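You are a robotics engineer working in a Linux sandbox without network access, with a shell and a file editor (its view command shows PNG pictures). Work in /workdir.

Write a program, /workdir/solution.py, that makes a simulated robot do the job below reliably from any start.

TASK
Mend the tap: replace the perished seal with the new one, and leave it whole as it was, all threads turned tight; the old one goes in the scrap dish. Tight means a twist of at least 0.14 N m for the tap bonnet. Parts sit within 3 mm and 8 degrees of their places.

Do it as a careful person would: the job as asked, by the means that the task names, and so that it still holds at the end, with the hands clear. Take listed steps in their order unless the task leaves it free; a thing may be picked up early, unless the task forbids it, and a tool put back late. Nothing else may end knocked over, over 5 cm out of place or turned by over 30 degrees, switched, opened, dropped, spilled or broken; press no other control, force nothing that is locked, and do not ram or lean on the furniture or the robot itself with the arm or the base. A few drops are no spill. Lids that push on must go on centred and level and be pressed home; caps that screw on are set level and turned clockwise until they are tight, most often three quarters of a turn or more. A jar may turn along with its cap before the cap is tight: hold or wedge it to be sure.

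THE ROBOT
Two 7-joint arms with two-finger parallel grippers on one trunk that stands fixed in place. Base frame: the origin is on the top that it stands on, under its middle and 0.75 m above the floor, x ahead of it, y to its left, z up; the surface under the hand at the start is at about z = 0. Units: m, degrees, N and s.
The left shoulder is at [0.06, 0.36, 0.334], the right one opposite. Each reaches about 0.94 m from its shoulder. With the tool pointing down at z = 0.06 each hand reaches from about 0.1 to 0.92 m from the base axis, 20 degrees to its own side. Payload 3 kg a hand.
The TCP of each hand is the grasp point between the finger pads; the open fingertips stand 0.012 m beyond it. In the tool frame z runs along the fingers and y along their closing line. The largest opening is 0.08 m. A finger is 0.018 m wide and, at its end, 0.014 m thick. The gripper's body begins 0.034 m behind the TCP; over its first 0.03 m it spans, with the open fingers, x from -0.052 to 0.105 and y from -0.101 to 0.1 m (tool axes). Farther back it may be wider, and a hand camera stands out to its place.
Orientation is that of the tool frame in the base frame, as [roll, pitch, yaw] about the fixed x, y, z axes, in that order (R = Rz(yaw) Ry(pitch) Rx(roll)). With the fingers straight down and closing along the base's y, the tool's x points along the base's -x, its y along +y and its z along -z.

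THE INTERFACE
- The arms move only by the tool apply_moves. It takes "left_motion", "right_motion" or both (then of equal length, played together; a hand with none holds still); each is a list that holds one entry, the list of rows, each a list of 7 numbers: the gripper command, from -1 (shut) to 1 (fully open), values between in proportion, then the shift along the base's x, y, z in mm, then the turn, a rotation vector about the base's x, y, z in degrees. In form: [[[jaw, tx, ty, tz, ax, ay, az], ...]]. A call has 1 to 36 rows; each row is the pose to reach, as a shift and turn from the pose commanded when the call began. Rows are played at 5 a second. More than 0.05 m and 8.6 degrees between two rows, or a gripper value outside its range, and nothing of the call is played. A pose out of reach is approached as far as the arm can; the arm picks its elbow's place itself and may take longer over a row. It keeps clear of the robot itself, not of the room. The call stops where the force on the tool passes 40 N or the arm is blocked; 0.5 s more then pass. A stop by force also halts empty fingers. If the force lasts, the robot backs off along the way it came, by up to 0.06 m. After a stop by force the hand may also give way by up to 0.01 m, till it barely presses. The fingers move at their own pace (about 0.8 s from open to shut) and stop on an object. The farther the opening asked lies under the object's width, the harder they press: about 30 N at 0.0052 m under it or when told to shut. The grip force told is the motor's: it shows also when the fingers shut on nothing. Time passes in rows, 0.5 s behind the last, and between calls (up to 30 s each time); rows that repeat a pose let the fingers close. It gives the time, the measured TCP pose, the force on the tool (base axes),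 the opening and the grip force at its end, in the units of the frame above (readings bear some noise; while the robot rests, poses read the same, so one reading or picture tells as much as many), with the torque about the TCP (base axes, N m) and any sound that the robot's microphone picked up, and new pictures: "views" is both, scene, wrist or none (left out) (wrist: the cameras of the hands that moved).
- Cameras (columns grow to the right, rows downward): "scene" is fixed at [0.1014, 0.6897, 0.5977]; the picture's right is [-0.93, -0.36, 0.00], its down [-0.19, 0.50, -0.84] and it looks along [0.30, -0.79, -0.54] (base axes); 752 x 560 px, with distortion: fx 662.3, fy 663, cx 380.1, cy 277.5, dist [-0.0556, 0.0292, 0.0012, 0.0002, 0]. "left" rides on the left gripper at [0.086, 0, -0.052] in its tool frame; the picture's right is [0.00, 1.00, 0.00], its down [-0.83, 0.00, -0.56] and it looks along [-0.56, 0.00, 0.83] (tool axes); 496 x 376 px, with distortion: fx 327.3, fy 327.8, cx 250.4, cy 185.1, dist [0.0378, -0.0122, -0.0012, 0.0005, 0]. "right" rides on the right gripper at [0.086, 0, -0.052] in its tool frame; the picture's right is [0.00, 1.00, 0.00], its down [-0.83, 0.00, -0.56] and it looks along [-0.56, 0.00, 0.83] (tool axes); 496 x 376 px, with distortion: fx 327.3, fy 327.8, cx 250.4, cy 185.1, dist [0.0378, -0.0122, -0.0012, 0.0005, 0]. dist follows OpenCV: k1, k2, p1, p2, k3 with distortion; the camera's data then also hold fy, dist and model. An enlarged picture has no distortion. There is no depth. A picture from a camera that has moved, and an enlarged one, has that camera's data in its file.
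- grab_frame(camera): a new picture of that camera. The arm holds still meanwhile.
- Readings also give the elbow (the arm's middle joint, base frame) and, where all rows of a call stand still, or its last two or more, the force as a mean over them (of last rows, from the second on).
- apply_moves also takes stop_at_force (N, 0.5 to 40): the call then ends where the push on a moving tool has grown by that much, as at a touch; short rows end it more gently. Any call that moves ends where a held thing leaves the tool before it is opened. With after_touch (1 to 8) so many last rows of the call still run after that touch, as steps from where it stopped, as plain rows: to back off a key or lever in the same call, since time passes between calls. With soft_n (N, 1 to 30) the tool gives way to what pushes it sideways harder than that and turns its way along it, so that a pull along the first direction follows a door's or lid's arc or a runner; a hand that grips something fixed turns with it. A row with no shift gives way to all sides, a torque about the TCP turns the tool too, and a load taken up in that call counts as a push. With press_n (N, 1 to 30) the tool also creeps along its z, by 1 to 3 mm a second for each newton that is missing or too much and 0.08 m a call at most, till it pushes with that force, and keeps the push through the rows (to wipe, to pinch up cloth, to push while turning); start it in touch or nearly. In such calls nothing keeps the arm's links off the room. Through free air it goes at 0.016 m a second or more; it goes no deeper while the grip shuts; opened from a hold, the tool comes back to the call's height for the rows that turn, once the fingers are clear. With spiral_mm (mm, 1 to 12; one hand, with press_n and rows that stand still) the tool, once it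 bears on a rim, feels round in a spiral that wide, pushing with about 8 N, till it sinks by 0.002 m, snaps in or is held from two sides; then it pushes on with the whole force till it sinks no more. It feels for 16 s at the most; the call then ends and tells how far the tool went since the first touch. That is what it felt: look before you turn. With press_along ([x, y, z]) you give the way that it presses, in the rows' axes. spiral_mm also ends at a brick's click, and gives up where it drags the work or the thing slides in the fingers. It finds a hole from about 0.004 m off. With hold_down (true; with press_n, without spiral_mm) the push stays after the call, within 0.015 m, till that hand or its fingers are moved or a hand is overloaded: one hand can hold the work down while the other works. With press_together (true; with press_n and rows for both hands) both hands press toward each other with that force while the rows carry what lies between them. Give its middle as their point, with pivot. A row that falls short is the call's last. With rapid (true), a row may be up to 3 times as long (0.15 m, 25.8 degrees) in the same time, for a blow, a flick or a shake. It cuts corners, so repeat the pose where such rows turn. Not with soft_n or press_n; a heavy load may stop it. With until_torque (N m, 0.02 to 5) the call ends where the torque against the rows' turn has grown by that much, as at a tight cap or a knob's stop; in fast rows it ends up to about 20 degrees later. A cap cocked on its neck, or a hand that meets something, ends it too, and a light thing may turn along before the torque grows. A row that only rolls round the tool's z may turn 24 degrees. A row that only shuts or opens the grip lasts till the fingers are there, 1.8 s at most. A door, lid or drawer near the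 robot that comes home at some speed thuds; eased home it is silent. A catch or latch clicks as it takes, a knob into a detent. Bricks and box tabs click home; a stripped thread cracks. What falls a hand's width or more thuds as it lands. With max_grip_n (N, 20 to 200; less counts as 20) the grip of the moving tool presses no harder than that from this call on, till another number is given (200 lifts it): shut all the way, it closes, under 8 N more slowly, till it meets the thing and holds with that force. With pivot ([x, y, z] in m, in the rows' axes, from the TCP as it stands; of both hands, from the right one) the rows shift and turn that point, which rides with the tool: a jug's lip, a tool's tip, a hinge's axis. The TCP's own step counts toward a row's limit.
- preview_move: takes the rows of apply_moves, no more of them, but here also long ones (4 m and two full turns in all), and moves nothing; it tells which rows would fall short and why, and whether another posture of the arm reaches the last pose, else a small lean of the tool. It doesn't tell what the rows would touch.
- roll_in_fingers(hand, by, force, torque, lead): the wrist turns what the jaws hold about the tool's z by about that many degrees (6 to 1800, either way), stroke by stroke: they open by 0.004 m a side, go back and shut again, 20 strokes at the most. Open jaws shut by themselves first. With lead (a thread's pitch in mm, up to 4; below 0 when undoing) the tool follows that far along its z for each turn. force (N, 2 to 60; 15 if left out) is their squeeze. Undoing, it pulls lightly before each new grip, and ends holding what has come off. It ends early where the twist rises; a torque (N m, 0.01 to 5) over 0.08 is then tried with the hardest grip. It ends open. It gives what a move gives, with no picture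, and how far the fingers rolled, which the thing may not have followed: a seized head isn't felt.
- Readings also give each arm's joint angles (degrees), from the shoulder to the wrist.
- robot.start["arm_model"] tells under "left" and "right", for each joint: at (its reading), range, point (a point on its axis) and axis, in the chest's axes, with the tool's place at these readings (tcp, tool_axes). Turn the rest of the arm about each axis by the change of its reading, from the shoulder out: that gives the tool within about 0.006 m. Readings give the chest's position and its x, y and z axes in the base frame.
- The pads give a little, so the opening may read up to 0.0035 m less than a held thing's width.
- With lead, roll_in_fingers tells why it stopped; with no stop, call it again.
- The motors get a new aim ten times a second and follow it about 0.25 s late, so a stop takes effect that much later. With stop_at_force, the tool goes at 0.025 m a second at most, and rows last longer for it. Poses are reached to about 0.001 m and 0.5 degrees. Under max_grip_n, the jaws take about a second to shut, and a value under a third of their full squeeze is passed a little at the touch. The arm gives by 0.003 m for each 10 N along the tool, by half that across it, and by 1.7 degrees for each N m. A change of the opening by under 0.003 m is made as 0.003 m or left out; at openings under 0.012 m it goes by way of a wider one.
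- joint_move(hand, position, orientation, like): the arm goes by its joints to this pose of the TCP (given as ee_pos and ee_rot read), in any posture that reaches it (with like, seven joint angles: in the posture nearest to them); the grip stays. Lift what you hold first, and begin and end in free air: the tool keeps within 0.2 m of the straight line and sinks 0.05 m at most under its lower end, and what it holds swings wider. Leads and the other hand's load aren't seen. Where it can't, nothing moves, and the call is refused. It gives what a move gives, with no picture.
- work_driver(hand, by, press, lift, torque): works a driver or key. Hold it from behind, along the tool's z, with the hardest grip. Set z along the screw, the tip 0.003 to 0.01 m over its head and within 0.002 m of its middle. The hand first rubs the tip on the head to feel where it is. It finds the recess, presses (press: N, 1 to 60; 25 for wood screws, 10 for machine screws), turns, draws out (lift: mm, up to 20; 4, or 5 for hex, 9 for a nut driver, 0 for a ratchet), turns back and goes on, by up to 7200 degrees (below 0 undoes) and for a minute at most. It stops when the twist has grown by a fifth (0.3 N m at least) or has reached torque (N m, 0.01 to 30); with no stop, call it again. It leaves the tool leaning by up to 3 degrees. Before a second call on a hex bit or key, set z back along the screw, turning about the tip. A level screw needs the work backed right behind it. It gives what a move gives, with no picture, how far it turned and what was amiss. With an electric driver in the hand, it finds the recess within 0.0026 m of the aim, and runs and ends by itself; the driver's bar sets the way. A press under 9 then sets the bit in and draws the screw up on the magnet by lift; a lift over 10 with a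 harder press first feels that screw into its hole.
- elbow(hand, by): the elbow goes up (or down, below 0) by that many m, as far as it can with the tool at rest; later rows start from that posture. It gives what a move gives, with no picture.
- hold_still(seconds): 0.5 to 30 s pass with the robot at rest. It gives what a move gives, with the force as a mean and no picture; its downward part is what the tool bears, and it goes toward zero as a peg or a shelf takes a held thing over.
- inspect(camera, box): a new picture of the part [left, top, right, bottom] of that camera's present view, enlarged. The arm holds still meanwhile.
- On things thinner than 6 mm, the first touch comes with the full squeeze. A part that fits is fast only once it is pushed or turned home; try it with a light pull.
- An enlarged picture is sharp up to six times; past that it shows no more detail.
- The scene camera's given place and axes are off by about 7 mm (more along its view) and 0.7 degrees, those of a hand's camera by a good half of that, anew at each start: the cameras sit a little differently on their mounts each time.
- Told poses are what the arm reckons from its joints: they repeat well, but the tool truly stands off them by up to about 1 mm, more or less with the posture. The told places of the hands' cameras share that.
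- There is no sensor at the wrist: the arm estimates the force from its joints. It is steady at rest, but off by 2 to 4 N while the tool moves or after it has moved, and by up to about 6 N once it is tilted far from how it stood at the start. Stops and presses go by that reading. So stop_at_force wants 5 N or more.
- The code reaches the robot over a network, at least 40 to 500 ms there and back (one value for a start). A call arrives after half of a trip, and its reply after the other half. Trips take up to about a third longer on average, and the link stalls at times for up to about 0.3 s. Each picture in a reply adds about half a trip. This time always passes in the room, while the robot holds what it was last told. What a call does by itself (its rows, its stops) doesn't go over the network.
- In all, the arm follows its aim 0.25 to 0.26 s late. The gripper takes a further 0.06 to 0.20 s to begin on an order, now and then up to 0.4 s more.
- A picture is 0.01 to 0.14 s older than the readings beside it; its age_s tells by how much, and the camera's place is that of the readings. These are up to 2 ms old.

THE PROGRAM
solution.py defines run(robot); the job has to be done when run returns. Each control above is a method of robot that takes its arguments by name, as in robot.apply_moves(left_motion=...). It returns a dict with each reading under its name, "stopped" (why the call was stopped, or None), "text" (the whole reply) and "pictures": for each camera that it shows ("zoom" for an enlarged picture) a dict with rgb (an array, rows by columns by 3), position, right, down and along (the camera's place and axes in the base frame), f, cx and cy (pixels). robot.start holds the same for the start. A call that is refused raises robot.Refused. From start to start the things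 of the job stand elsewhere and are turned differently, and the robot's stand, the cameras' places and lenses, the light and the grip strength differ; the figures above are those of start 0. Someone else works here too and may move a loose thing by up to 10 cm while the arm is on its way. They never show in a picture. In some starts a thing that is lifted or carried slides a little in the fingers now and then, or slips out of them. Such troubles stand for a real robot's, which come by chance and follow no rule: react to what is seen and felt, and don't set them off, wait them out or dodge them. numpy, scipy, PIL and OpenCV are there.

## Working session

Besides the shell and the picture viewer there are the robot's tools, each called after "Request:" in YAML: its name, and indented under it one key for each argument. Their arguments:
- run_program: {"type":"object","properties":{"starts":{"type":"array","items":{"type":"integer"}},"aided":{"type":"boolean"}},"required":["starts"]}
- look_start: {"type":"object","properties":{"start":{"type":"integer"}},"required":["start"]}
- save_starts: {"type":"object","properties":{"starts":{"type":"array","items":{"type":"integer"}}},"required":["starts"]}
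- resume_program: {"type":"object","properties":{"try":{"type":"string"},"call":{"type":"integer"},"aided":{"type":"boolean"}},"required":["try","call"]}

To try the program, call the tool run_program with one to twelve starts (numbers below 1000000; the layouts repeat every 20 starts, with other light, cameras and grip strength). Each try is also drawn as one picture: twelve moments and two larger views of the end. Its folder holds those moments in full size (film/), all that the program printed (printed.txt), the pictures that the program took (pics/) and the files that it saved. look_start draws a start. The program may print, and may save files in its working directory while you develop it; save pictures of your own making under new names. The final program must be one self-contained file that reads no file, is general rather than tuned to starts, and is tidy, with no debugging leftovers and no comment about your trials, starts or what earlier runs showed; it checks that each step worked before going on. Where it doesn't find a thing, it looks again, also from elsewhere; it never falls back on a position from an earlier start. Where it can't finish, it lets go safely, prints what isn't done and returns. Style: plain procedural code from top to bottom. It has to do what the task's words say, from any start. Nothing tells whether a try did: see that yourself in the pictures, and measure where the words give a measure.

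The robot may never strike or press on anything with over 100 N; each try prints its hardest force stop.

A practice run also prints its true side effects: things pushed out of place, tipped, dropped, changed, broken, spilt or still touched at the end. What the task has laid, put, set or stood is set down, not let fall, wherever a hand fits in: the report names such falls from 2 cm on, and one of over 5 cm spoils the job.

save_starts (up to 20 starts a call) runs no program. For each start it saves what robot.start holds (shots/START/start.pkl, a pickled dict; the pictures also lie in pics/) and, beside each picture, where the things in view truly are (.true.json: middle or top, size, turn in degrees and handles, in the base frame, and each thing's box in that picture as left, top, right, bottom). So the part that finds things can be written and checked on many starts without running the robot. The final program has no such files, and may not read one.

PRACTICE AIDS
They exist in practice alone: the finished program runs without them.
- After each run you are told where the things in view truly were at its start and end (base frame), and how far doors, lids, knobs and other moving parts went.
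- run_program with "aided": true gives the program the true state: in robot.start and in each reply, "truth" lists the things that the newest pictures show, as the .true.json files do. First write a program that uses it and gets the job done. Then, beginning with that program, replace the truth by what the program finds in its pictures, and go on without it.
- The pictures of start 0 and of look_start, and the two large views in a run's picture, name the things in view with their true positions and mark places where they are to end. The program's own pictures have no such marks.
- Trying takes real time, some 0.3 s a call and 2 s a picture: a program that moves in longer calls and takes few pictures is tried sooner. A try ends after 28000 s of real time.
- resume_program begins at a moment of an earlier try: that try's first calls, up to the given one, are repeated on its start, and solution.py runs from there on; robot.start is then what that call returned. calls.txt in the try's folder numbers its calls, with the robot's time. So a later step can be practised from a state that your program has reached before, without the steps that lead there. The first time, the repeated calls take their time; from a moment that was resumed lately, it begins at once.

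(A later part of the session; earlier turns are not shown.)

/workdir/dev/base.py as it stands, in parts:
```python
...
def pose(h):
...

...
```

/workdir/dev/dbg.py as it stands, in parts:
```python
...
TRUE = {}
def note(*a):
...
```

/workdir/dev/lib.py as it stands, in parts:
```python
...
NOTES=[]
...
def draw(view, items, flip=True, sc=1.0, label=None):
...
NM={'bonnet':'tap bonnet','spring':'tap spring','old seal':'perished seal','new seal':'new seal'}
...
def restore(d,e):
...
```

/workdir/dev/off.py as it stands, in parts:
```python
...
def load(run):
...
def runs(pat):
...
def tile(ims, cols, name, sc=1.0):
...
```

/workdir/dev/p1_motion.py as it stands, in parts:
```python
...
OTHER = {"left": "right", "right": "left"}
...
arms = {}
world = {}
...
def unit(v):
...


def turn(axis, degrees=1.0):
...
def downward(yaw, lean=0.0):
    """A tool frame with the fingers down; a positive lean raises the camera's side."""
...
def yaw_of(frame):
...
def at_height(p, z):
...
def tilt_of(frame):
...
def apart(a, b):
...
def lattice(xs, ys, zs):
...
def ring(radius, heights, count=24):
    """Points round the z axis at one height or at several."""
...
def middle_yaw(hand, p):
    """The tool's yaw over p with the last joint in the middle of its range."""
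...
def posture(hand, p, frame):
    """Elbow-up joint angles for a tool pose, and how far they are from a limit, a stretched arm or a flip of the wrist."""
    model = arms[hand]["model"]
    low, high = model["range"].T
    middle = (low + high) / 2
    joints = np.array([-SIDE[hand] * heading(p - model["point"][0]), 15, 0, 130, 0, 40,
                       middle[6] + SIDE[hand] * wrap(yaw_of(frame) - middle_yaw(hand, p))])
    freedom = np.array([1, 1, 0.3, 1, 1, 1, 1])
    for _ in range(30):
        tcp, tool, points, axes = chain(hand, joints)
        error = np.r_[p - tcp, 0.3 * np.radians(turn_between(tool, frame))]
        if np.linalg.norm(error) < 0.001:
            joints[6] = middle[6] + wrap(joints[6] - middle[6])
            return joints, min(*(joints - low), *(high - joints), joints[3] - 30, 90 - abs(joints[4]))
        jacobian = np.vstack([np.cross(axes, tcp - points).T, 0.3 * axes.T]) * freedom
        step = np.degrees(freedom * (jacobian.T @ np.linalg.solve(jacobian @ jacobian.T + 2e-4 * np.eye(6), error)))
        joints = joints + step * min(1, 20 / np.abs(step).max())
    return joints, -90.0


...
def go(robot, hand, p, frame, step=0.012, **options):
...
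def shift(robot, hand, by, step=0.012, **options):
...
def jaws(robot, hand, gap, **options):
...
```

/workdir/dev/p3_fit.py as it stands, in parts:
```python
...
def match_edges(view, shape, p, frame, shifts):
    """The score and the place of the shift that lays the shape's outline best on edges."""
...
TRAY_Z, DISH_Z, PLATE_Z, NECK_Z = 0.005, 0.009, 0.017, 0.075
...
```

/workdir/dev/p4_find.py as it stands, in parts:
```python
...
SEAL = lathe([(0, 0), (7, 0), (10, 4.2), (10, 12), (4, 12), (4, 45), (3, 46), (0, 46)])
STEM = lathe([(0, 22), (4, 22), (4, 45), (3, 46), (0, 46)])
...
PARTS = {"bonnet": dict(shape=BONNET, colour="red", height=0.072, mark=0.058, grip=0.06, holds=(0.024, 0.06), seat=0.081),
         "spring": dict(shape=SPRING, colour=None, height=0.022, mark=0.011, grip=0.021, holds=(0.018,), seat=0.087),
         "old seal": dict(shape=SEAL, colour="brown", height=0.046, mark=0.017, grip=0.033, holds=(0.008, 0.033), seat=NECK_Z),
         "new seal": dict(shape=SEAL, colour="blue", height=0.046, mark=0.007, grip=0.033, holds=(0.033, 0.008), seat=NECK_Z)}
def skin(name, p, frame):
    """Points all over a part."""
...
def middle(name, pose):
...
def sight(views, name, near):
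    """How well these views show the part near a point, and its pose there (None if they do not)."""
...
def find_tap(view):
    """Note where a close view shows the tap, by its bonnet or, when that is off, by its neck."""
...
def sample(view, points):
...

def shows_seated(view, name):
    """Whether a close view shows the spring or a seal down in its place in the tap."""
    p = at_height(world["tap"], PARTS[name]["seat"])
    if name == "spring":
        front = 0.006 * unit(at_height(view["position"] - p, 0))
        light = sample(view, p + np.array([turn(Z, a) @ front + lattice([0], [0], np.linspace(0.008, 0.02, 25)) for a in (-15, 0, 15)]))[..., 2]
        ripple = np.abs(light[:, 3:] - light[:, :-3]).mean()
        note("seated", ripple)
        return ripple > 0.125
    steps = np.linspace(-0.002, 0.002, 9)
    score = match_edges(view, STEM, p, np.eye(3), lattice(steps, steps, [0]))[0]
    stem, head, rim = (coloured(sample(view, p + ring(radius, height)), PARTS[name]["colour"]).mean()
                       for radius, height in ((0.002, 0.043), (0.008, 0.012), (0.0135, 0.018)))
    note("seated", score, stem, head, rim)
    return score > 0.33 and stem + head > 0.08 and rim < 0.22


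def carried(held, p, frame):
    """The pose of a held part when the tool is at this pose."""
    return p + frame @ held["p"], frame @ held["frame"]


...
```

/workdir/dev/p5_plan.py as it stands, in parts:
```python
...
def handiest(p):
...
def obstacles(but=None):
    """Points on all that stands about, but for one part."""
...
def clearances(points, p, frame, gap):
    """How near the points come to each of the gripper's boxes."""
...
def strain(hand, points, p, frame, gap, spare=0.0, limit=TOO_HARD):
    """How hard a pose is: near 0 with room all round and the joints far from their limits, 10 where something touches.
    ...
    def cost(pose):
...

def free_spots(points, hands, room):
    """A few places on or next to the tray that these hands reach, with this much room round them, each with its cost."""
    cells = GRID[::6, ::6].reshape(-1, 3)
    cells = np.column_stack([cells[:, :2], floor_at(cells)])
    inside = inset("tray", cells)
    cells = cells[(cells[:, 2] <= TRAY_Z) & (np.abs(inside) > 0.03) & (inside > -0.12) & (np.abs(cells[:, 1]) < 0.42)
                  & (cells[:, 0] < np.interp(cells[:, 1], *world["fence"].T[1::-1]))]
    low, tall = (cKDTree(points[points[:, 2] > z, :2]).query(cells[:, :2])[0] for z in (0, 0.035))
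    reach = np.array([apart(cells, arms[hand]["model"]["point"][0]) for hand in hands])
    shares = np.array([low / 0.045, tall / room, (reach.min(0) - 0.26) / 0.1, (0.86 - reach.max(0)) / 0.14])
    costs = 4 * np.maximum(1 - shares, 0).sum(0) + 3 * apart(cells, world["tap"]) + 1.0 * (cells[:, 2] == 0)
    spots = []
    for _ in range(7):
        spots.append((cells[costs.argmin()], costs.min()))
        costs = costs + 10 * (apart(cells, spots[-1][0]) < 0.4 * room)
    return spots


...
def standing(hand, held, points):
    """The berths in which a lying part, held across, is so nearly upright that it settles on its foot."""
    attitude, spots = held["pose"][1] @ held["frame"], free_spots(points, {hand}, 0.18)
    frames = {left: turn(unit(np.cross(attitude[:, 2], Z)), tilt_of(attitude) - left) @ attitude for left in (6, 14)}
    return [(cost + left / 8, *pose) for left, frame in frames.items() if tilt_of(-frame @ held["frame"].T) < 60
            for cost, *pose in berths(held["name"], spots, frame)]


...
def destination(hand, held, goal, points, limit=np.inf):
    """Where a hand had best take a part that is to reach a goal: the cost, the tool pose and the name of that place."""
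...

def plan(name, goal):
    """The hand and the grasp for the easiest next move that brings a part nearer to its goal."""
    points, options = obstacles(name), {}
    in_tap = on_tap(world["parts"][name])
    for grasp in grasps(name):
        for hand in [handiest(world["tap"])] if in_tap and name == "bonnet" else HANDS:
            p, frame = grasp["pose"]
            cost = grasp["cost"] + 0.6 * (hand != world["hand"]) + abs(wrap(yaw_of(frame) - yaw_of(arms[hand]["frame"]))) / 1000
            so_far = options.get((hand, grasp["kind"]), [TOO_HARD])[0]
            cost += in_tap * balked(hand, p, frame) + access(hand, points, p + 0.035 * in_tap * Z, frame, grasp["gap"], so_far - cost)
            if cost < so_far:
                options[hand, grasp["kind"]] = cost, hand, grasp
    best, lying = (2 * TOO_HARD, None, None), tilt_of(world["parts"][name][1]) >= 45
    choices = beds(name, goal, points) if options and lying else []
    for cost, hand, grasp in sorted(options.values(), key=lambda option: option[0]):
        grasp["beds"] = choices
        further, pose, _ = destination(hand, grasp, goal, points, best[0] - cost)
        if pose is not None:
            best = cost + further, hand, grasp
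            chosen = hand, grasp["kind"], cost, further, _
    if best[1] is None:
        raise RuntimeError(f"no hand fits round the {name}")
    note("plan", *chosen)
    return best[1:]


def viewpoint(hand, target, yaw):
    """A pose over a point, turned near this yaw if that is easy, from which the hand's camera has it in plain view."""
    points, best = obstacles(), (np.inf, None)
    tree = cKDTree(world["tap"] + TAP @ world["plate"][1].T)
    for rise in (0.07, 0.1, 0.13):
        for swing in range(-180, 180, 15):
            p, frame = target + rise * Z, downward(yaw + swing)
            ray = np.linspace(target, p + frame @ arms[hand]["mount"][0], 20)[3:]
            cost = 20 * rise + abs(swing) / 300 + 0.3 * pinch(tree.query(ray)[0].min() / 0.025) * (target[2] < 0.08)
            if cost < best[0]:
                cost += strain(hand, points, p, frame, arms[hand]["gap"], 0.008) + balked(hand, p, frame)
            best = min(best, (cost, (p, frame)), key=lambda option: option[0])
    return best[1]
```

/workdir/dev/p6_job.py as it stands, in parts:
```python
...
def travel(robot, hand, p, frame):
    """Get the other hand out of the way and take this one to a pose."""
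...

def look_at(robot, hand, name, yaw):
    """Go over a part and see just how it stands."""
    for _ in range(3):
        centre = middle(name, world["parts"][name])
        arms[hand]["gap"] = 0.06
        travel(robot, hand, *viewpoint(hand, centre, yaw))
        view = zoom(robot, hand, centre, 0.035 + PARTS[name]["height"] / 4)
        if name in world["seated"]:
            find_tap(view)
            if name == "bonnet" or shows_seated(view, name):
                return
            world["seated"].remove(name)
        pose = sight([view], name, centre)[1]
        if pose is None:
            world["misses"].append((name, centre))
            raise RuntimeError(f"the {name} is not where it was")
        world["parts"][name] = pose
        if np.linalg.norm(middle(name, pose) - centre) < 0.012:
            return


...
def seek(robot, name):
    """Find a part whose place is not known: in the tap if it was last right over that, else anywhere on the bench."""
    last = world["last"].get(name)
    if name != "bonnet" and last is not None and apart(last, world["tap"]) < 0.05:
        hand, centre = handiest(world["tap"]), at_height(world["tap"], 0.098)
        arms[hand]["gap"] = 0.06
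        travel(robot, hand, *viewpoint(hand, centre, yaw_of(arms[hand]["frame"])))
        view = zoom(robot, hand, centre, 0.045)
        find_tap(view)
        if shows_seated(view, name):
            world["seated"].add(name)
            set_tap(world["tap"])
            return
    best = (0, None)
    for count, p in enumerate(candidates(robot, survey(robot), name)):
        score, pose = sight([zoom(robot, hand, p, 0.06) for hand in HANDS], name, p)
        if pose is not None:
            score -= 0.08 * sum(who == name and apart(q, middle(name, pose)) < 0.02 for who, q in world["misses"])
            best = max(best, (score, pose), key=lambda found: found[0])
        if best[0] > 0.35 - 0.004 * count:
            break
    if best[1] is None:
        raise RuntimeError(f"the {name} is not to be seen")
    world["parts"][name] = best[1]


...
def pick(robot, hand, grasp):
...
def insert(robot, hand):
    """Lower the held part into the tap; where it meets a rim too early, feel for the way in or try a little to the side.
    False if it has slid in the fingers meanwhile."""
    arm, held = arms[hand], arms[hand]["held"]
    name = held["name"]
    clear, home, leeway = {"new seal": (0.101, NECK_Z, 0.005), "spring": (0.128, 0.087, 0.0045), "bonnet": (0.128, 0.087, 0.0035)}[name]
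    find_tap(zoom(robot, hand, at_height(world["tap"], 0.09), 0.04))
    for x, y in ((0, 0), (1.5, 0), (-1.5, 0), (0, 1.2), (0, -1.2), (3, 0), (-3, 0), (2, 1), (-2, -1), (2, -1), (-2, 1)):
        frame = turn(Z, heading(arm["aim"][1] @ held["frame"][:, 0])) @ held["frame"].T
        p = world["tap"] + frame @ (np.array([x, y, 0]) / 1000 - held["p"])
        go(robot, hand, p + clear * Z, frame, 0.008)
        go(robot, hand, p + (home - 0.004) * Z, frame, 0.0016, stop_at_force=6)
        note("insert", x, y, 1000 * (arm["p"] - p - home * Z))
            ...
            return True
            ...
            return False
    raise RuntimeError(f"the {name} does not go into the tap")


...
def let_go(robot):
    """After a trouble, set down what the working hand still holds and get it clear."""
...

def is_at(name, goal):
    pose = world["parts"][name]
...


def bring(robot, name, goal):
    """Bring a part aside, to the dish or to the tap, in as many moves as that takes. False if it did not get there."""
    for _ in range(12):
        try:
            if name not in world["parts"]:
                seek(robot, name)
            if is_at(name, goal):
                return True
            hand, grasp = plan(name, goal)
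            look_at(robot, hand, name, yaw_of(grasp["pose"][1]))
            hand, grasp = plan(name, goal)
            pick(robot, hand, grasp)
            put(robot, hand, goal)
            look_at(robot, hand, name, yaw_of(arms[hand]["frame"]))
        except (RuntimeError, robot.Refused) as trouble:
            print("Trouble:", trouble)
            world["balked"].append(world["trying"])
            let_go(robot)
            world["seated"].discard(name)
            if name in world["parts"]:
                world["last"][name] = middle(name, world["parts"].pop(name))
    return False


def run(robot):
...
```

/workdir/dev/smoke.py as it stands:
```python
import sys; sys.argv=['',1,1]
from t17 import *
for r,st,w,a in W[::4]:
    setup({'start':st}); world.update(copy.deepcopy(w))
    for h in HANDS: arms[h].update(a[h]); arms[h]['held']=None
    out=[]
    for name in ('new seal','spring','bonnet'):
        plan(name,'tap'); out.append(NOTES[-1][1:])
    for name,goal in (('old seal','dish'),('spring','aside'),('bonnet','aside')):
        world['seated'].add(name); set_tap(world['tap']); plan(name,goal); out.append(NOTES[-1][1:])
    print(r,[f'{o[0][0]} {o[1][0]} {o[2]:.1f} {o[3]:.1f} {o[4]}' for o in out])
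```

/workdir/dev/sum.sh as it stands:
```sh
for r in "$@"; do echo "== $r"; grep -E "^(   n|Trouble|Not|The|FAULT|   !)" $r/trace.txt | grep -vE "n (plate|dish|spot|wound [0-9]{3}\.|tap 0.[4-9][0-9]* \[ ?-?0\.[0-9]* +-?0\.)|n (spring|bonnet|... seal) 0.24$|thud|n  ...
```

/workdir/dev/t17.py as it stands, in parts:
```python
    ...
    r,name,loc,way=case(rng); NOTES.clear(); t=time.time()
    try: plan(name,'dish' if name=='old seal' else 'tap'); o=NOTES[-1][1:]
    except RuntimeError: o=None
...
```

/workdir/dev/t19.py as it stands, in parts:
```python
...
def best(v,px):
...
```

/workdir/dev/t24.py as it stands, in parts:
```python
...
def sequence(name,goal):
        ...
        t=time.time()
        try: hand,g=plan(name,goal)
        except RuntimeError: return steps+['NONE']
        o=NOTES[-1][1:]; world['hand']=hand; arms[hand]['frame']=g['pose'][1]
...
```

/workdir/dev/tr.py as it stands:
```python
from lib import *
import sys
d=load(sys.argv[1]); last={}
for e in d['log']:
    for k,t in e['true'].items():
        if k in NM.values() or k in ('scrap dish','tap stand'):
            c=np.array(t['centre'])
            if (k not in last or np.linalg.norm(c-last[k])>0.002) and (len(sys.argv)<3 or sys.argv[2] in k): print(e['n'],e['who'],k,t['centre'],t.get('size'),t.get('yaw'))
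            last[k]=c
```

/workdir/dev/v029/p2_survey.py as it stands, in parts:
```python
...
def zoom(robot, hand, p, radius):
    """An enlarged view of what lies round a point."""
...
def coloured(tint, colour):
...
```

```bash
cd /workdir/dev; export OMP_NUM_THREADS=1; cat > t31.py <<'E'
from lib import *
import sys
def stem_in_tap(view):
    steps = np.linspace(-0.002, 0.002, 7)
    frames = [np.eye(3)] + [turn(turn(Z, way) @ X, tilt) for way in range(0, 360, 8) for tilt in (12, 20, 28, 36, 44)]
    (score, p), frame = max(((match_edges(view, STEM, at_height(world["tap"], NECK_Z + 0.008) - 0.008 * frame[:, 2], frame, lattice(steps, steps, [0,0.0015])), frame)
                             for frame in frames), key=lambda found: found[0][0])
    return score,(p,frame)
ims=[]
for r in runs('036_start10')+runs('037_start18')+runs('037_start1[1245]'):
    d=load(r); T={}; k=0
    for e in d['log']:
        T.update(e['true'])
        if not e['reply'].get('pictures') or 'zoom' not in e['reply']['pictures']: continue
        for name in ('new seal','old seal'):
            t=T.get(NM[name])
            if not t or t['centre'][2]<.09 or t['centre'][2]>.105 or {'spring','bonnet'}&e['world']['seated'] or 'insert' in e['who'] or 'slid' in e['who']: continue
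            v=restore(d,e)
            if v['position'][2]>.3 or apart(v['tool'][0],world['tap'])>.01: continue
            find_tap(v); t0=time.time(); sc,pose=stem_in_tap(v); t0=time.time()-t0; shows_seated(v,name); n=NOTES[-1]
            world['parts'].pop(name,0); s2,p2=sight([v],name,at_height(world['tap'],.098))
            print(r,e['n'],name,t['tilt'],'upright %.2f best %.2f tilt %d'%(n[1],sc,tilt_of(pose[1])),np.round(1000*(middle(name,pose)-t['centre'])),'%.1fs'%t0,'sight %.2f'%s2,p2 and (round(tilt_of(p2[1])),np.round(1000*(middle(name,p2)-t['centre']))))
            if t['tilt']>5: ims.append(draw(v,[(STEM,*pose,(255,0,255))]+([(SEAL,*p2,(0,255,255))] if p2 else [])))
tile(ims,3,'show.png',1)
E
python t31.py
```

```text
036_start10 77 old seal 0 upright 0.58 best 0.58 tilt 0 [-1. -1. -0.] 0.3s sight 0.59 (0, array([-3., -1.,  8.]))
036_start10 105 new seal 34 upright 0.23 best 0.61 tilt 36 [ 0.  2. -1.] 0.3s sight 0.53 (36, array([-0.,  1.,  1.]))
037_start18 76 old seal 0 upright 0.58 best 0.59 tilt 28 [-2.  5. -2.] 0.3s sight 0.60 (0, array([ 0., -3., -3.]))
037_start18 104 new seal 39 upright 0.36 best 0.55 tilt 27 [-18.  -5.  -1.] 0.4s sight 0.54 (147, array([-11.,  -5.,  -5.]))
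037_start11 70 old seal 0 upright 0.58 best 0.58 tilt 0 [ 0. -0. -0.] 0.3s sight 0.57 (0, array([ 3., -0., -3.]))
037_start11 80 old seal 0 upright 0.61 best 0.61 tilt 0 [-0. -0. -0.] 0.4s sight 0.59 (0, array([ 2., -0.,  0.]))
037_start11 148 new seal 0 upright 0.56 best 0.62 tilt 27 [-5.  3. -0.] 0.3s sight 0.55 (12, array([-4.,  2., 10.]))
037_start12 72 old seal 0 upright 0.57 best 0.57 tilt 0 [ 0. -0. -0.] 0.4s sight 0.57 (0, array([-3.,  1., -4.]))
037_start12 100 new seal 0 upright 0.62 best 0.63 tilt 0 [ 1. -1.  1.] 0.4s sight 0.56 (0, array([-3.,  1., -3.]))
037_start12 115 new seal 0 upright 0.54 best 0.59 tilt 19 [-6. -1. -1.] 0.3s sight 0.54 (14, array([-0., -0.,  1.]))
037_start14 76 old seal 0 upright 0.64 best 0.64 tilt 0 [-1.  0. -0.] 0.3s sight 0.61 (0, array([ 3.,  0., -5.]))
037_start14 125 new seal 0 upright 0.57 best 0.57 tilt 0 [-1.  1. -0.] 0.3s sight 0.53 (144, array([-0., -0., -5.]))
037_start15 71 old seal 0 upright 0.59 best 0.59 tilt 0 [-0.  0. -0.] 0.3s sight 0.59 (0, array([ 2.,  0., -2.]))
037_start15 85 old seal 0 upright 0.61 best 0.61 tilt 0 [ 0.  0. -0.] 0.3s sight 0.59 (0, array([ 3.,  0., -4.]))
037_start15 167 new seal 0 upright 0.59 best 0.61 tilt 0 [ 2. -0.  1.] 0.3s sight 0.53 (142, array([ 1.,  1., -5.]))
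```

View /workdir/pics/show.png

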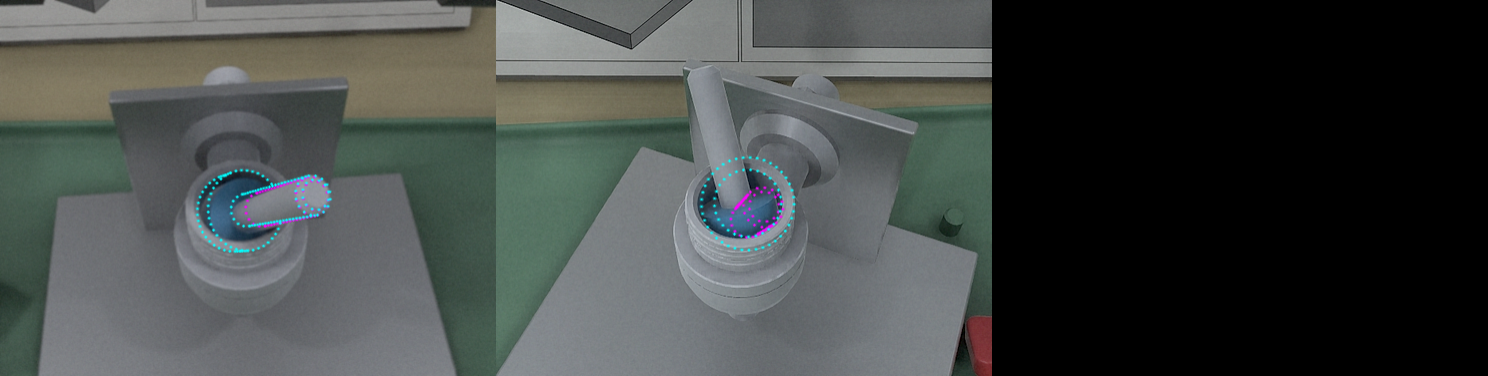

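```bash
cd /workdir/dev; export OMP_NUM_THREADS=1 OPENBLAS_NUM_THREADS=1; python - <<'E'
s=open('p1_motion.py').read()
s=s.replace('''and how far they are from a limit, a stretched arm or a flip of the wrist."""''','''and how far they are from a limit, a stretched arm, a flip of the wrist
    or the other arm's shoulder."""''')
s=s.replace('''            return joints, min(*(joints - low), *(high - joints), joints[3] - 30, 90 - abs(joints[4]))''','''            room = apart(points[5], arms[OTHER[hand]]["model"]["point"][0]) - 0.23
            return joints, min(*(joints - low), *(high - joints), joints[3] - 30, 90 - abs(joints[4]), 500 * room)''')
open('p1_motion.py','w').write(s)

s=open('p4_find.py').read()
i=s.index('def shows_seated'); j=s.index('def carried')
s=s[:i]+'''def shows_in_tap(view, name):
    """Whether a close view shows the spring's coils or a seal's colour in the tap."""
    p = at_height(world["tap"], PARTS[name]["seat"])
    if name == "spring":
        front = 0.006 * unit(at_height(view["position"] - p, 0))
        light = sample(view, p + np.array([turn(Z, a) @ front + lattice([0], [0], np.linspace(0.008, 0.02, 25)) for a in (-15, 0, 15)]))[..., 2]
        ripple = np.abs(light[:, 3:] - light[:, :-3]).mean()
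        note("seated", ripple)
        return ripple > 0.125
    stem, head, rim = (coloured(sample(view, p + ring(radius, height)), PARTS[name]["colour"]).mean()
                       for radius, height in ((0.002, 0.043), (0.008, 0.012), (0.0135, 0.018)))
    note("seated", stem, head, rim)
    return stem + head > 0.08 and rim < 0.22


'''+s[j:]
open('p4_find.py','w').write(s)

s=open('p5_plan.py').read()
s=s.replace('''def plan(name, goal):
    """The hand and the grasp for the easiest next move that brings a part nearer to its goal."""''','''def easiest(name, goal):
    """The hand and the grasp for the easiest move that brings a part nearer to its goal; None, None if there is no way."""''')
s=s.replace('''    if best[1] is None:
        raise RuntimeError(f"no hand fits round the {name}")
    note("plan", *chosen)
    return best[1:]
''','''    note("plan", name, *(chosen if best[1] else []))
    return best[1:]


def plan(name, goal):
    """The hand, the grasp and the goal of the next move: of this part or, if no hand fits round it, of a loose one beside it."""
    beside = [other for other in world["parts"].keys() - world["seated"] - {name, "old seal"}
              if apart(world["parts"][other][0], world["parts"][name][0]) < 0.11]
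    for mover, place in [(name, goal)] + [(other, "aside") for other in sorted(beside)]:
        hand, grasp = easiest(mover, place)
        if hand:
            return hand, grasp, place
    raise RuntimeError(f"no hand fits round the {name}")
''')
open('p5_plan.py','w').write(s)

s=open('p6_job.py').read()
s=s.replace('''def look_at(robot''','''def straighten(robot, hand):
    """Nudge a seal that leans in the tap upright, by closing the fingers on its stem from two ways."""
    pose = arms[hand]["aim"]
    for swing in (45, -45):
        frame = downward(middle_yaw(hand, world["tap"]) + swing)
        travel(robot, hand, at_height(world["tap"], 0.155), frame)
        if not go(robot, hand, at_height(world["tap"], 0.109), frame, 0.004, stop_at_force=8):
            jaws(robot, hand, 0, soft_n=4, max_grip_n=20)
            jaws(robot, hand, 0.06)
        go(robot, hand, at_height(world["tap"], 0.155), frame)
    travel(robot, hand, *pose)


def is_seated(robot, hand, name):
    """Look at the tap from close by and tell whether a part is down in its place there."""
    steps = np.linspace(-0.002, 0.002, 9)
    for least in (0.45, 0.4, 0.3):
        view = zoom(robot, hand, middle(name, (at_height(world["tap"], PARTS[name]["seat"]), np.eye(3))), 0.035 + PARTS[name]["height"] / 4)
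        find_tap(view)
        if name != "bonnet" and not shows_in_tap(view, name):
            return False
        note("stem", match_edges(view, STEM, at_height(world["tap"], NECK_Z), np.eye(3), lattice(steps, steps, [0]))[0] if "seal" in name else "")
        if "seal" not in name or match_edges(view, STEM, at_height(world["tap"], NECK_Z), np.eye(3), lattice(steps, steps, [0]))[0] > least:
            return True
        straighten(robot, hand)
    return False


def look_at(robot''',1)
s=s.replace('''        view = zoom(robot, hand, centre, 0.035 + PARTS[name]["height"] / 4)
        if name in world["seated"]:
            find_tap(view)
            if name == "bonnet" or shows_seated(view, name):
                return
            world["seated"].remove(name)
        pose = sight([view], name, centre)[1]
''','''        if name in world["seated"] and is_seated(robot, hand, name):
            return
        world["seated"].discard(name)
        pose = sight([zoom(robot, hand, centre, 0.035 + PARTS[name]["height"] / 4)], name, centre)[1]
''')
s=s.replace('''        hand, centre = handiest(world["tap"]), at_height(world["tap"], 0.098)
        arms[hand]["gap"] = 0.06
        travel(robot, hand, *viewpoint(hand, centre, yaw_of(arms[hand]["frame"])))
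        view = zoom(robot, hand, centre, 0.045)
        find_tap(view)
        if shows_seated(view, name):
''','''        hand = handiest(world["tap"])
        arms[hand]["gap"] = 0.06
        travel(robot, hand, *viewpoint(hand, at_height(world["tap"], 0.098), yaw_of(arms[hand]["frame"])))
        if is_seated(robot, hand, name):
''')
i=s.index('def bring'); j=s.index('def run')
s=s[:i]+'''def bring(robot, name, goal):
    """Bring a part aside, to the dish or to the tap, in as many moves as that takes. False if it did not get there."""
    for _ in range(12):
        grasp = {"name": name}
        try:
            if name not in world["parts"]:
                seek(robot, name)
            if is_at(name, goal):
                return True
            hand, grasp, _ = plan(name, goal)
            look_at(robot, hand, grasp["name"], yaw_of(grasp["pose"][1]))
            hand, grasp, place = plan(name, goal)
            pick(robot, hand, grasp)
            put(robot, hand, place)
            look_at(robot, hand, grasp["name"], yaw_of(arms[hand]["frame"]))
        except (RuntimeError, robot.Refused) as trouble:
            print("Trouble:", trouble)
            world["balked"].append(world["trying"])
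            let_go(robot)
            forget(grasp["name"])
    return False


'''+s[j:]
s=s.replace('''def is_at(''','''def forget(name):
    world["seated"].discard(name)
    if name in world["parts"]:
        world["last"][name] = middle(name, world["parts"].pop(name))


def is_at(''',1)
open('p6_job.py','w').write(s)
E
sed -i 's/try: hand,g=plan(name,goal)/try: hand,g,_=plan(name,goal); assert g["name"]==name/; s/except RuntimeError: return steps/except (RuntimeError,AssertionError): return steps/' t24.py
cat > fault5.py <<'E'

# ======== development only: leave the seals leaning in the tap, and the spring beside the bonnet
_run_f, _put = _run, put
def _run(spy):
    global put
    rng = np.random.default_rng(int(1e4 * sum(spy.start["left_ee_pos"])))
    todo = [("old seal", "dish"), ("new seal", "tap"), ("spring", "aside")]
    def put(robot, hand, goal):
        arm = arms[hand]; held = arm["held"]; name = held["name"]
        if (name, goal) not in todo or held["kind"][0] != "straight": return _put(robot, hand, goal)
        if name == "spring":
            todo.remove((name, goal))
            b = world["parts"]["bonnet"][0]; pts = obstacles()
            opts = []
            for y in range(0, 360, 15):
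                f = downward(y, 60); q = at_height(b - 0.04 * unit(at_height(f[:, 2], 0)), 0.05)
                opts.append((strain(hand, pts, q, f, 0.03), y, q, f))
            _, _, q, f = min(opts)
            travel(robot, hand, q - 0.04 * f[:, 2], f); go(robot, hand, q, f, stop_at_force=8)
            arm["held"] = None; world["last"][name] = arm["p"]
            jaws(robot, hand, 0.03); shift(robot, hand, -0.05 * f[:, 2])
        else:
            if goal == "tap":
                _, (p, frame), place = destination(hand, held, goal, obstacles())
                if place != "tap": return _put(robot, hand, goal)
                travel(robot, hand, p + 0.045 * Z, frame)
            todo.remove((name, goal))
            go(robot, hand, at_height(world["tap"], 0.108), arm["aim"][1], 0.003, stop_at_force=8)
            arm["held"] = None; world["last"][name] = arm["p"]
            jaws(robot, hand, 0.05); shift(robot, hand, 0.008 * Z)
            shift(robot, hand, rng.choice([-1, 1]) * 0.03 * arm["frame"][:, 1], 0.003, stop_at_force=8); shift(robot, hand, 0.05 * Z)
        print("FAULT", name, goal, TRUE[{"old seal": "perished seal", "spring": "tap spring"}.get(name, name)].get("tilt"))
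        raise RuntimeError("dropped")
    _run_f(spy)
E
python smoke.py | cut -c1-250; sh /workdir/build.sh dev/fault5.py
```

```text
Traceback (most recent call last):
  File "/workdir/dev/smoke.py", line 11, in <module>
    print(r,[f'{o[0][0]} {o[1][0]} {o[2]:.1f} {o[3]:.1f} {o[4]}' for o in out])
                                   ^^^^^^^^^^
TypeError: unsupported format string passed to tuple.__format__
```

Request:
run_program:
  starts: [0,7,12,18]
  aided: true

```text
start 0: the program ran to its end; ended at 667 s after 273 calls; force stops 0; side effects: none; picture: runs/038_start0/film.png
truly, at the start (base frame, m): tap stand middle [0.346, -0.018, 0.049], turned -97.0 degrees; new seal middle [0.262, -0.203, 0.028], turned -134.0 degrees; tap bonnet middle [0.339, -0.017, 0.117], turned -97.0 degrees; tap scrap top [0.306, 0.179, 0.009], turned -89.0 degrees; tap leaflet middle [0.598, -0.063, 0.133], turned -91.0 degrees; tap kit tray middle [0.354, 0.01, 0.007], turned -89.0 degrees; scrap dish middle [0.306, 0.179, 0.016], turned -89.0 degrees
truly, at the end (base frame, m): tap stand middle [0.346, -0.018, 0.049], turned -97.0 degrees; tap spring middle [0.338, -0.017, 0.098], turned 102.0 degrees; tap bonnet middle [0.338, -0.017, 0.117], turned -98.0 degrees; perished seal middle [0.309, 0.177, 0.032], turned -115.0 degrees; tap scrap top [0.306, 0.179, 0.009], turned -89.0 degrees
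Trouble: the spring is not where it was
Trouble: the spring is not where it was
The tap is mended.
real s 851 cpu 68

start 7: the program ran to its end; ended at 831 s after 303 calls; force stops 0; side effects: none; picture: runs/038_start7/film.png
truly, at the start (base frame, m): tap stand middle [0.28, -0.03, 0.049], turned -99.0 degrees; new seal middle [0.207, -0.131, 0.028], turned 32.0 degrees; tap bonnet middle [0.273, -0.028, 0.117], turned -99.0 degrees; tap scrap top [0.254, 0.147, 0.009], turned -96.0 degrees; tap leaflet middle [0.559, -0.076, 0.133], turned -89.0 degrees; scrap dish middle [0.254, 0.147, 0.016], turned -96.0 degrees
truly, at the end (base frame, m): tap stand middle [0.28, -0.031, 0.049], turned -98.0 degrees; tap spring middle [0.272, -0.03, 0.098], turned 30.0 degrees; tap bonnet middle [0.272, -0.03, 0.117], turned -101.0 degrees; perished seal middle [0.254, 0.146, 0.032], turned -101.0 degrees; tap scrap top [0.254, 0.146, 0.009], turned -96.0 degrees
Trouble: the spring is not where it was
Trouble: the fingers met something on their way to the spring
The tap is mended.
real s 1067 cpu 112

start 12: the program ran to its end; ended at 1013 s after 334 calls; force stops 0; side effects: none; picture: runs/038_start12/film.png
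truly, at the start (base frame, m): tap stand middle [0.322, 0.09, 0.049], turned -82.0 degrees; new seal middle [0.218, 0.072, 0.028], turned -75.0 degrees; tap bonnet middle [0.314, 0.089, 0.117], turned -82.0 degrees; tap scrap top [0.234, 0.253, 0.009], turned -85.0 degrees; tap leaflet middle [0.564, 0.022, 0.133], turned -91.0 degrees; scrap dish middle [0.234, 0.253, 0.016], turned -85.0 degrees; tap kit tray middle [0.295, 0.088, 0.007], turned -85.0 degrees
truly, at the end (base frame, m): tap stand middle [0.321, 0.089, 0.049], turned -82.0 degrees; tap spring middle [0.313, 0.089, 0.098], turned -151.0 degrees; tap bonnet middle [0.314, 0.088, 0.117], turned -82.0 degrees; perished seal middle [0.235, 0.232, 0.032], turned 42.0 degrees; tap scrap top [0.234, 0.253, 0.009], turned -85.0 degrees
Trouble: the fingers met something on their way to the spring
Trouble: the fingers met something on their way to the spring
The tap is mended.
real s 1217 cpu 126

start 18: the program ran to its end; ended at 652 s after 252 calls; force stops 0; side effects: none; picture: runs/038_start18/film.png
truly, at the start (base frame, m): tap stand middle [0.291, -0.137, 0.049], turned -112.0 degrees; new seal middle [0.181, -0.093, 0.028], turned 22.0 degrees; tap bonnet middle [0.284, -0.134, 0.117], turned -112.0 degrees; tap scrap top [0.211, 0.068, 0.009], turned -87.0 degrees; tap leaflet middle [0.514, -0.065, 0.133], turned -91.0 degrees
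truly, at the end (base frame, m): tap stand middle [0.291, -0.137, 0.049], turned -112.0 degrees; new seal middle [0.284, -0.134, 0.098], turned 23.0 degrees; tap spring middle [0.284, -0.135, 0.098], turned -133.0 degrees; tap bonnet middle [0.284, -0.134, 0.117], turned -114.0 degrees; perished seal middle [0.213, 0.047, 0.032], turned -157.0 degrees; tap scrap top [0.211, 0.068, 0.009], turned -87.0 degrees
FAULT new seal tap 29
Trouble: dropped
The tap is mended.
real s 829 cpu 43
```

```bash
cd /workdir; sed -i 's/NOTES\[-1\]\[1:\]/NOTES[-1][2:]/g' dev/smoke.py dev/t24.py dev/t17.py; sed -i 's/thud|n plan|left the tool/thud|n plan|left the tool|can: row 1..$/' dev/sum.sh; W=1700 sh dev/sum.sh runs/038_*
```

```text
== runs/038_start0
tap 0.56 [0.15 1.08]|stem | ! [stopped in row 3 (left hand): the torque grew by the amount asked; the commanded pose is now the measured |hold 0.46 [ 0.17 -0.04 -0.07]|set [ 0.3 -0. 0. ]|bonnet 0.62|seated 0.76|stem |FAULT spring aside 90|Trouble: dropped|spring 0.59|seated 1.0 0.62 0.12|stem 0.6|FAULT old seal dish 24|Trouble: dropped|seated 0.0 0.5 0.12|stem 0.23|seated 1.0 0.62 0.12|stem 0.61|seated 1.0 0.58 0.12|stem 0.55|hold 0.53 [0. 0. 0.6]|set [0.5 0.45 0.1 ]|old seal 0.58|new seal 0.67|FAULT new seal tap 24|Trouble: dropped|seated 0.0 0.5 0.0|stem 0.21|seated 0.0 0.5 0.0|stem 0.46|Trouble: the spring is not where it was|spring 0.49|Trouble: the spring is not where it was|spring 0.51|spring 0.54|set [ 0.25 0.1 -1.19]|spring 0.65|spring 0.64|insert 0 0 [-0.14 -0.72 -0.3 ]|seated 0.38|stem |bonnet 0.62|hold 0.5 [ 0.15 -0.05 -0.26]|insert 0 0 [0.01 0.27 0.56]|wound 1084.9 0.5|stem |The tap is mended.|

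== runs/038_start12
tap 0.54 [2.24 1.66]|stem |hold 0.38 [-0.55 0.1 -0.18]|set [-0.2 0.2 0.1]|bonnet 0.59|seated 0.82|stem |FAULT spring aside 90|Trouble: dropped|spring 0.38|seated 1.0 0.67 0.12|stem 0.6|FAULT old seal dish 27|Trouble: dropped|seated 0.0 0.54 0.08|stem 0.22|seated 1.0 0.62 0.12|stem 0.59|seated 1.0 0.62 0.12|stem 0.57|hold 0.52 [ 0. 0. -0.2]|set [-0.36 0.14 0.3 ]|old seal 0.75|new seal 0.66|FAULT new seal tap 27|Trouble: dropped|seated 0.0 0.54 0.0|stem 0.19|seated 0.0 0.58 0.0|stem 0.54|spring 0.54|Trouble: the fingers met something on their way to the spring|spring 0.46|spring 0.55|Trouble: the fingers met something on their way to the spring|spring 0.45|spring 0.51|Trouble: the fingers met something on their way to the spring|spring 0.38|spring 0.54|Trouble: the fingers met something on their way to the spring|spring 0.44|spring 0.55|set [-0.02 -0.15 0.22]|spring 0.64|spring 0.65|set [ 0.11 -0.34 -0.58]|spring 0.67|spring 0.66|tap 0.42 [-0.78 3. ]|insert 0 0 [ 5.40e-01 -3.00e-02 3.34e+01]|insert 1.5 0 [ 0.43 -0.58 32.3 ]|insert -1.5 0 [ 0.15 -0.48 -0.3 ]|tap 0.44 [ 1.27 -3.21]|seated 0.47|stem |bonnet 0.6|hold 0.43 [-0.02 0.14 -0.47]|tap 0.54 [-1.02 0.3 ]|insert 0 0 [-0.35 -0.02 0.27]|wound 1085.0 0.43|stem |The tap is mended.|

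== runs/038_start18
tap 0.53 [4.55 1.09]|stem |hold 0.49 [ 0.35 -0.07 -0.21]|set [-0.5 -0.7 0.2]|bonnet 0.67|seated 0.78|stem |FAULT spring aside 90|Trouble: dropped|spring 0.5|tap 0.55 [1.01 1. ]|seated 1.0 0.67 0.12|stem 0.6|FAULT old seal dish 25|Trouble: dropped|seated 0.0 0.5 0.12|stem 0.16|seated 1.0 0.62 0.12|stem 0.58|seated 1.0 0.79 0.12|stem 0.58|hold 0.56 [ 0. -0. 0.6]|set [-0.19 -0.1 0.3 ]|old seal 0.62|new seal 0.75|FAULT new seal tap 29|Trouble: dropped|seated 0.0 0.54 0.0|stem 0.42|seated 0.0 0.54 0.0|stem 0.51|spring 0.61|set [ 0.14 0.07 -0.78]|spring 0.62|set [-0.2 0.3 -0. ]|spring 0.67|insert 0 0 [-0.31 -0.08 -0.3 ]|seated 0.46|stem |bonnet 0.67|hold 0.5 [-0.23 -0.04 -0.34]|insert 0 0 [-0.1 0.5 0.54]|wound 1084.9 0.32|stem |The tap is mended.|

== runs/038_start7
tap 0.57 [-1.87 0.72]|stem |hold 0.44 [-0.07 0.16 -0.12]|set [0.3 0.2 0.1]|bonnet 0.6|seated 0.74|stem |FAULT spring aside 90|Trouble: dropped|spring 0.62|seated 1.0 0.62 0.12|stem 0.58|FAULT old seal dish 26|Trouble: dropped|seated 0.0 0.46 0.08|stem 0.26|seated 1.0 0.58 0.08|stem 0.58|tap 0.5 [ 1.24 -0.44]|seated 1.0 0.46 0.08|stem 0.55|hold 0.5 [-0. -0. -0.2]|set [ 0.83 -0.2 -0.6 ]|old seal 0.58|new seal 0.7|FAULT new seal tap 25|Trouble: dropped|tap 0.45 [-1.15 0.6 ]|seated 0.0 0.46 0.0|stem 0.16|seated 0.0 0.5 0.0|stem 0.52|Trouble: the spring is not where it was|spring 0.45|Trouble: the fingers met something on their way to the spring|spring 0.58|spring 0.45|set [-0.4 -0.06 -0.15]|spring 0.63|set [ 0.02 -0.11 0.08]|spring 0.63|spring 0.65|insert 0 0 [-0.05 0.22 0.3 ]|seated 0.45|stem |bonnet 0.61|hold 0.49 [-0.55 0.13 -0.22]|tap 0.55 [-0.59 -1.95]|insert 0 0 [ 0.37 -0.63 6.42]|hold 0.47 [ 0.0063 -0.036 0.0441]|insert 1.5 0 [-0.23 0.61 0.18]|wound 1085.0 0.46|stem |The tap is mended.|
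```

```bash
cd /workdir; grep -n -B4 -A3 "torque grew" runs/038_start0/trace.txt | sed -E 's/ j \[.*//' | cut -c1-200; grep -n -B5 "met something" runs/038_start12/trace.txt | grep -v "stopped in\|travel" | sed -E 's/ j \[.*//' | cut -c1-200; cd dev; python show.py 038_start12 | grep look_at | sed -n 8,14p; python tr.py 038_start12 spring | cut -c1-100 | head -12
```

```text
22-#12 26s bring/pick/travel l [0.3388, -0.0166, 0.1865] [-179.9, 0.0, 83.3] F [-0.2, 0.5, 0.2] Tz -0.06 o 0.025 0.1
23-#13 30s bring/pick/go l [0.3389, -0.0167, 0.1404] [-179.9, -0.1, 83.2] F [0.4, 1.0, 2.1] Tz -0.02 o 0.025 0.0
24-#14 32s bring/pick/jaws l [0.3391, -0.0166, 0.1405] [180.0, 0.0, 83.2] F [0.6, 0.5, 2.6] Tz -0.02 o 0.0086 30.2
25-#15 33s bring/pick/unscrew/wind/roll l [0.3392, -0.0166, 0.1406] [-180.0, 0.0, 95.5] F [1.2, 0.3, 2.5] Tz -0.39 o 0.0086 30.3
26:   ! ['stopped in row 3 (left hand): the torque grew by the amount asked; the commanded pose is now the measured one']
27-#16 34s bring/pick/unscrew/wind/roll l [0.339, -0.0165, 0.1411] [179.9, 0.0, 171.6] F [-0.6, 2.0, 1.7] Tz -0.21 o 0.0086 30.3
28-#17 35s bring/pick/unscrew/ungrip/jaws l [0.339, -0.0165, 0.1411] [179.9, 0.0, 171.5] F [-0.5, 2.0, 1.6] Tz -0.23 o 0.0357 0.1
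29-#18 38s bring/pick/unscrew/regrip/roll l [0.3389, -0.0161, 0.1412] [-179.9, -0.2, -8.9] F [-0.3, 1.0, 1.4] Tz -0.13 o 0.0357 0.0
228-   ! ['right hand out of reach, approached as far as the arm can: row 1']
231-#164 473s bring/pick/go r [0.3509, 0.1817, 0.0439] [179.8, 0.0, 80.2] F [1.4, -0.4, 3.2] Tz 0.03 o 0.0381 0.1
232:Trouble: the fingers met something on their way to the spring
--
259-   ! ['right hand out of reach, approached as far as the arm can: row 1']
261-#185 556s bring/pick/go l [0.3501, 0.1814, 0.044] [179.9, 0.0, 80.0] F [-1.1, -0.2, -0.1] Tz 0.12 o 0.0378 0.1
262:Trouble: the fingers met something on their way to the spring
--
279-#198 bring/look_at/zoom inspect left
280-   n spring 0.51
281-   n plan spring left ('loose', 0) 20.35 12.66 aside
283-#200 611s bring/pick/go l [0.3517, 0.181, 0.0436] [180.0, 0.3, 80.0] F [0.1, 1.3, 2.9] Tz -0.09 o 0.0377 0.0
284:Trouble: the fingers met something on their way to the spring
--
302-#214 bring/look_at/zoom inspect right
303-   n spring 0.54
304-   n plan spring right ('loose', 0) 18.72 14.11 aside
306-#216 671s bring/pick/go r [0.3507, 0.1822, 0.0441] [179.8, 0.0, 79.7] F [-0.8, 0.0, 3.8] Tz 0.12 o 0.0378 0.1
307:Trouble: the fingers met something on their way to the spring
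121 bring/look_at/zoom right
154 bring/look_at/zoom right
180 bring/look_at/zoom right
198 bring/look_at/zoom left
214 bring/look_at/zoom right
232 bring/look_at/zoom right
244 bring/look_at/zoom right
58 bring/look_at/is_seated/zoom tap spring [0.314, 0.089, 0.098] [0.014, 0.014, 0.022] -82.0
62 bring/pick/shift/go tap spring [0.314, 0.089, 0.178] [0.014, 0.014, 0.022] -82.0
63 bring/put/travel tap spring [0.273, 0.211, 0.066] [0.014, 0.014, 0.022] -11.0
64 bring/put/go tap spring [0.274, 0.213, 0.064] [0.014, 0.014, 0.022] -11.0
65 bring/put/jaws tap spring [0.336, 0.189, 0.012] [0.014, 0.014, 0.022] -43.0
66 bring/put/shift/go tap spring [0.349, 0.177, 0.012] [0.014, 0.014, 0.022] 136.0
235 bring/pick/jaws tap spring [0.35, 0.181, 0.012] [0.014, 0.014, 0.022] 169.0
236 bring/pick/shift/go tap spring [0.354, 0.205, 0.067] [0.014, 0.014, 0.022] 169.0
237 bring/put/put/travel tap spring [0.313, -0.102, 0.057] [0.014, 0.014, 0.022] 124.0
239 bring/put/put/set_down/go tap spring [0.312, -0.101, 0.024] [0.014, 0.014, 0.022] 125.0
240 bring/put/put/set_down/go tap spring [0.312, -0.101, 0.012] [0.014, 0.014, 0.022] 125.0
253 bring/pick/shift/go tap spring [0.335, -0.089, 0.066] [0.014, 0.014, 0.022] 121.0
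```

```bash
cd /workdir/dev; export OMP_NUM_THREADS=1 OPENBLAS_NUM_THREADS=1; python - <<'E'
s=open('p5_plan.py').read()
i=s.index('def plan(name'); j=s.index('def viewpoint')
s=s[:i]+'''def plan(name, goal):
    """The hand, the grasp and the goal of the next move: of this part, or first of a loose one that is in the hand's way."""
    hand, grasp = easiest(name, goal)
    for other in sorted(world["parts"].keys() - world["seated"] - {name, "old seal"}):
        points = skin(other, *world["parts"][other])
        room = clearances(points, *grasp["pose"], grasp["gap"]) if grasp else apart(points, world["parts"][name][0]) - 0.05
        way = easiest(other, "aside") if room.min() < 0.001 else [None]
        if way[0]:
            return (*way, "aside")
    if grasp is None:
        raise RuntimeError(f"no hand fits round the {name}")
    return hand, grasp, goal


'''+s[j:]
s=s.replace('''def free_spots(points, hands, room):
    """A few places on or next to the tray that these hands reach, with this much room round them, each with its cost."""
''','''def free_spots(name, hands, room):
    """A few places for a part, on or next to the tray, that these hands reach, with this much room round them, each with its cost."""
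    points = np.vstack([obstacles(name)] + [at_height(pose[0], 0.05) for other, pose in world["parts"].items() if other != name])
''')
s=s.replace('free_spots(points, {hand}, 0.18)','free_spots(held["name"], {hand}, 0.18)').replace('free_spots(points, ','free_spots(name, ')
s=s.replace('*(chosen if best[1] else []))','*(chosen if best[1] else [None] * 5))')
open('p5_plan.py','w').write(s)

s=open('p6_job.py').read()
i=s.index('def straighten'); j=s.index('def look_at')
s=s[:i]+'''def straighten(robot, hand):
    """Nudge a seal that may lean in the tap upright, by closing the fingers on its stem from two ways."""
    pose, arms[hand]["gap"] = arms[hand]["aim"], 0.06
    for swing in (45, -45):
        frame = downward(middle_yaw(hand, world["tap"]) + swing)
        travel(robot, hand, at_height(world["tap"], 0.155), frame)
        if not go(robot, hand, at_height(world["tap"], 0.109), frame, 0.004, stop_at_force=8):
            jaws(robot, hand, 0, soft_n=4, max_grip_n=20)
            jaws(robot, hand, 0.06)
        go(robot, hand, at_height(world["tap"], 0.155), frame)
    travel(robot, hand, *pose)


def is_seated(robot, hand, name, fallen=False):
    """Look at the tap from close by and tell whether a part is down in its place there.
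    A seal that fell in, or whose stem does not show upright, is straightened first."""
    seat, steps = (at_height(world["tap"], PARTS[name]["seat"]), np.eye(3)), np.linspace(-0.002, 0.002, 9)
    for least in (1 if fallen else 0.43, 0.4, 0.3):
        view = zoom(robot, hand, middle(name, seat), 0.035 + PARTS[name]["height"] / 4)
        find_tap(view)
        if name != "bonnet" and not shows_in_tap(view, name):
            return False
        upright = match_edges(view, STEM, at_height(world["tap"], NECK_Z), np.eye(3), lattice(steps, steps, [0]))[0]
        note("stem", upright) if "seal" in name else 0
        if "seal" not in name or upright > least:
            return True
        straighten(robot, hand)
    return False


'''+s[j:]
s=s.replace('''        if is_seated(robot, hand, name):
            world["seated"].add''','''        if is_seated(robot, hand, name, fallen=True):
            world["seated"].add''')
s=s.replace('''    raise RuntimeError(f"the {name} does not go into the tap")''','''    world["jammed"] = name != "new seal"
    raise RuntimeError(f"the {name} does not go into the tap")''')
s=s.replace('''        try:
            if name not in world["parts"]:
                seek''','''        try:
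            if world.pop("jammed", False):
                straighten(robot, handiest(world["tap"]))
            if name not in world["parts"]:
                seek''')
open('p6_job.py','w').write(s)
E
sed -i 's/^FAULT_P, FAULT_MAX, FAULT_SEED, FAULT_NAMES = .*/FAULT_P, FAULT_MAX, FAULT_SEED, FAULT_NAMES = 0.3, 3, 7, None/' fault.py
python smoke.py | cut -c1-250; sh /workdir/build.sh dev/fault.py
```

```text
017_start1 ['l straight 0.8 0.3 tap', 'r straight 0.4 0.2 tap', 'r straight 0.1 0.2 tap', 'r straight 0.2 1.4 dish', 'r straight 0.2 1.1 aside', 'r straight 0.2 0.6 aside']
017_start8 ['l straight 1.3 0.2 tap', 'r straight 0.2 0.2 tap', 'l straight 0.7 0.2 tap', 'r straight 0.2 0.2 dish', 'r straight 0.3 0.7 aside', 'l straight 0.8 0.7 aside']
017_start12 ['r straight 0.4 0.1 tap', 'r straight 0.4 0.1 tap', 'r straight 0.2 0.1 tap', 'r straight 0.1 1.7 dish', 'r straight 0.2 0.9 aside', 'r straight 0.2 0.7 aside']
013_start0 ['l straight 0.9 0.2 tap', 'l straight 0.9 0.2 tap', 'l straight 1.0 0.2 tap', 'r straight 0.2 0.1 dish', 'l straight 0.9 1.2 aside', 'l straight 0.8 0.8 aside']
```

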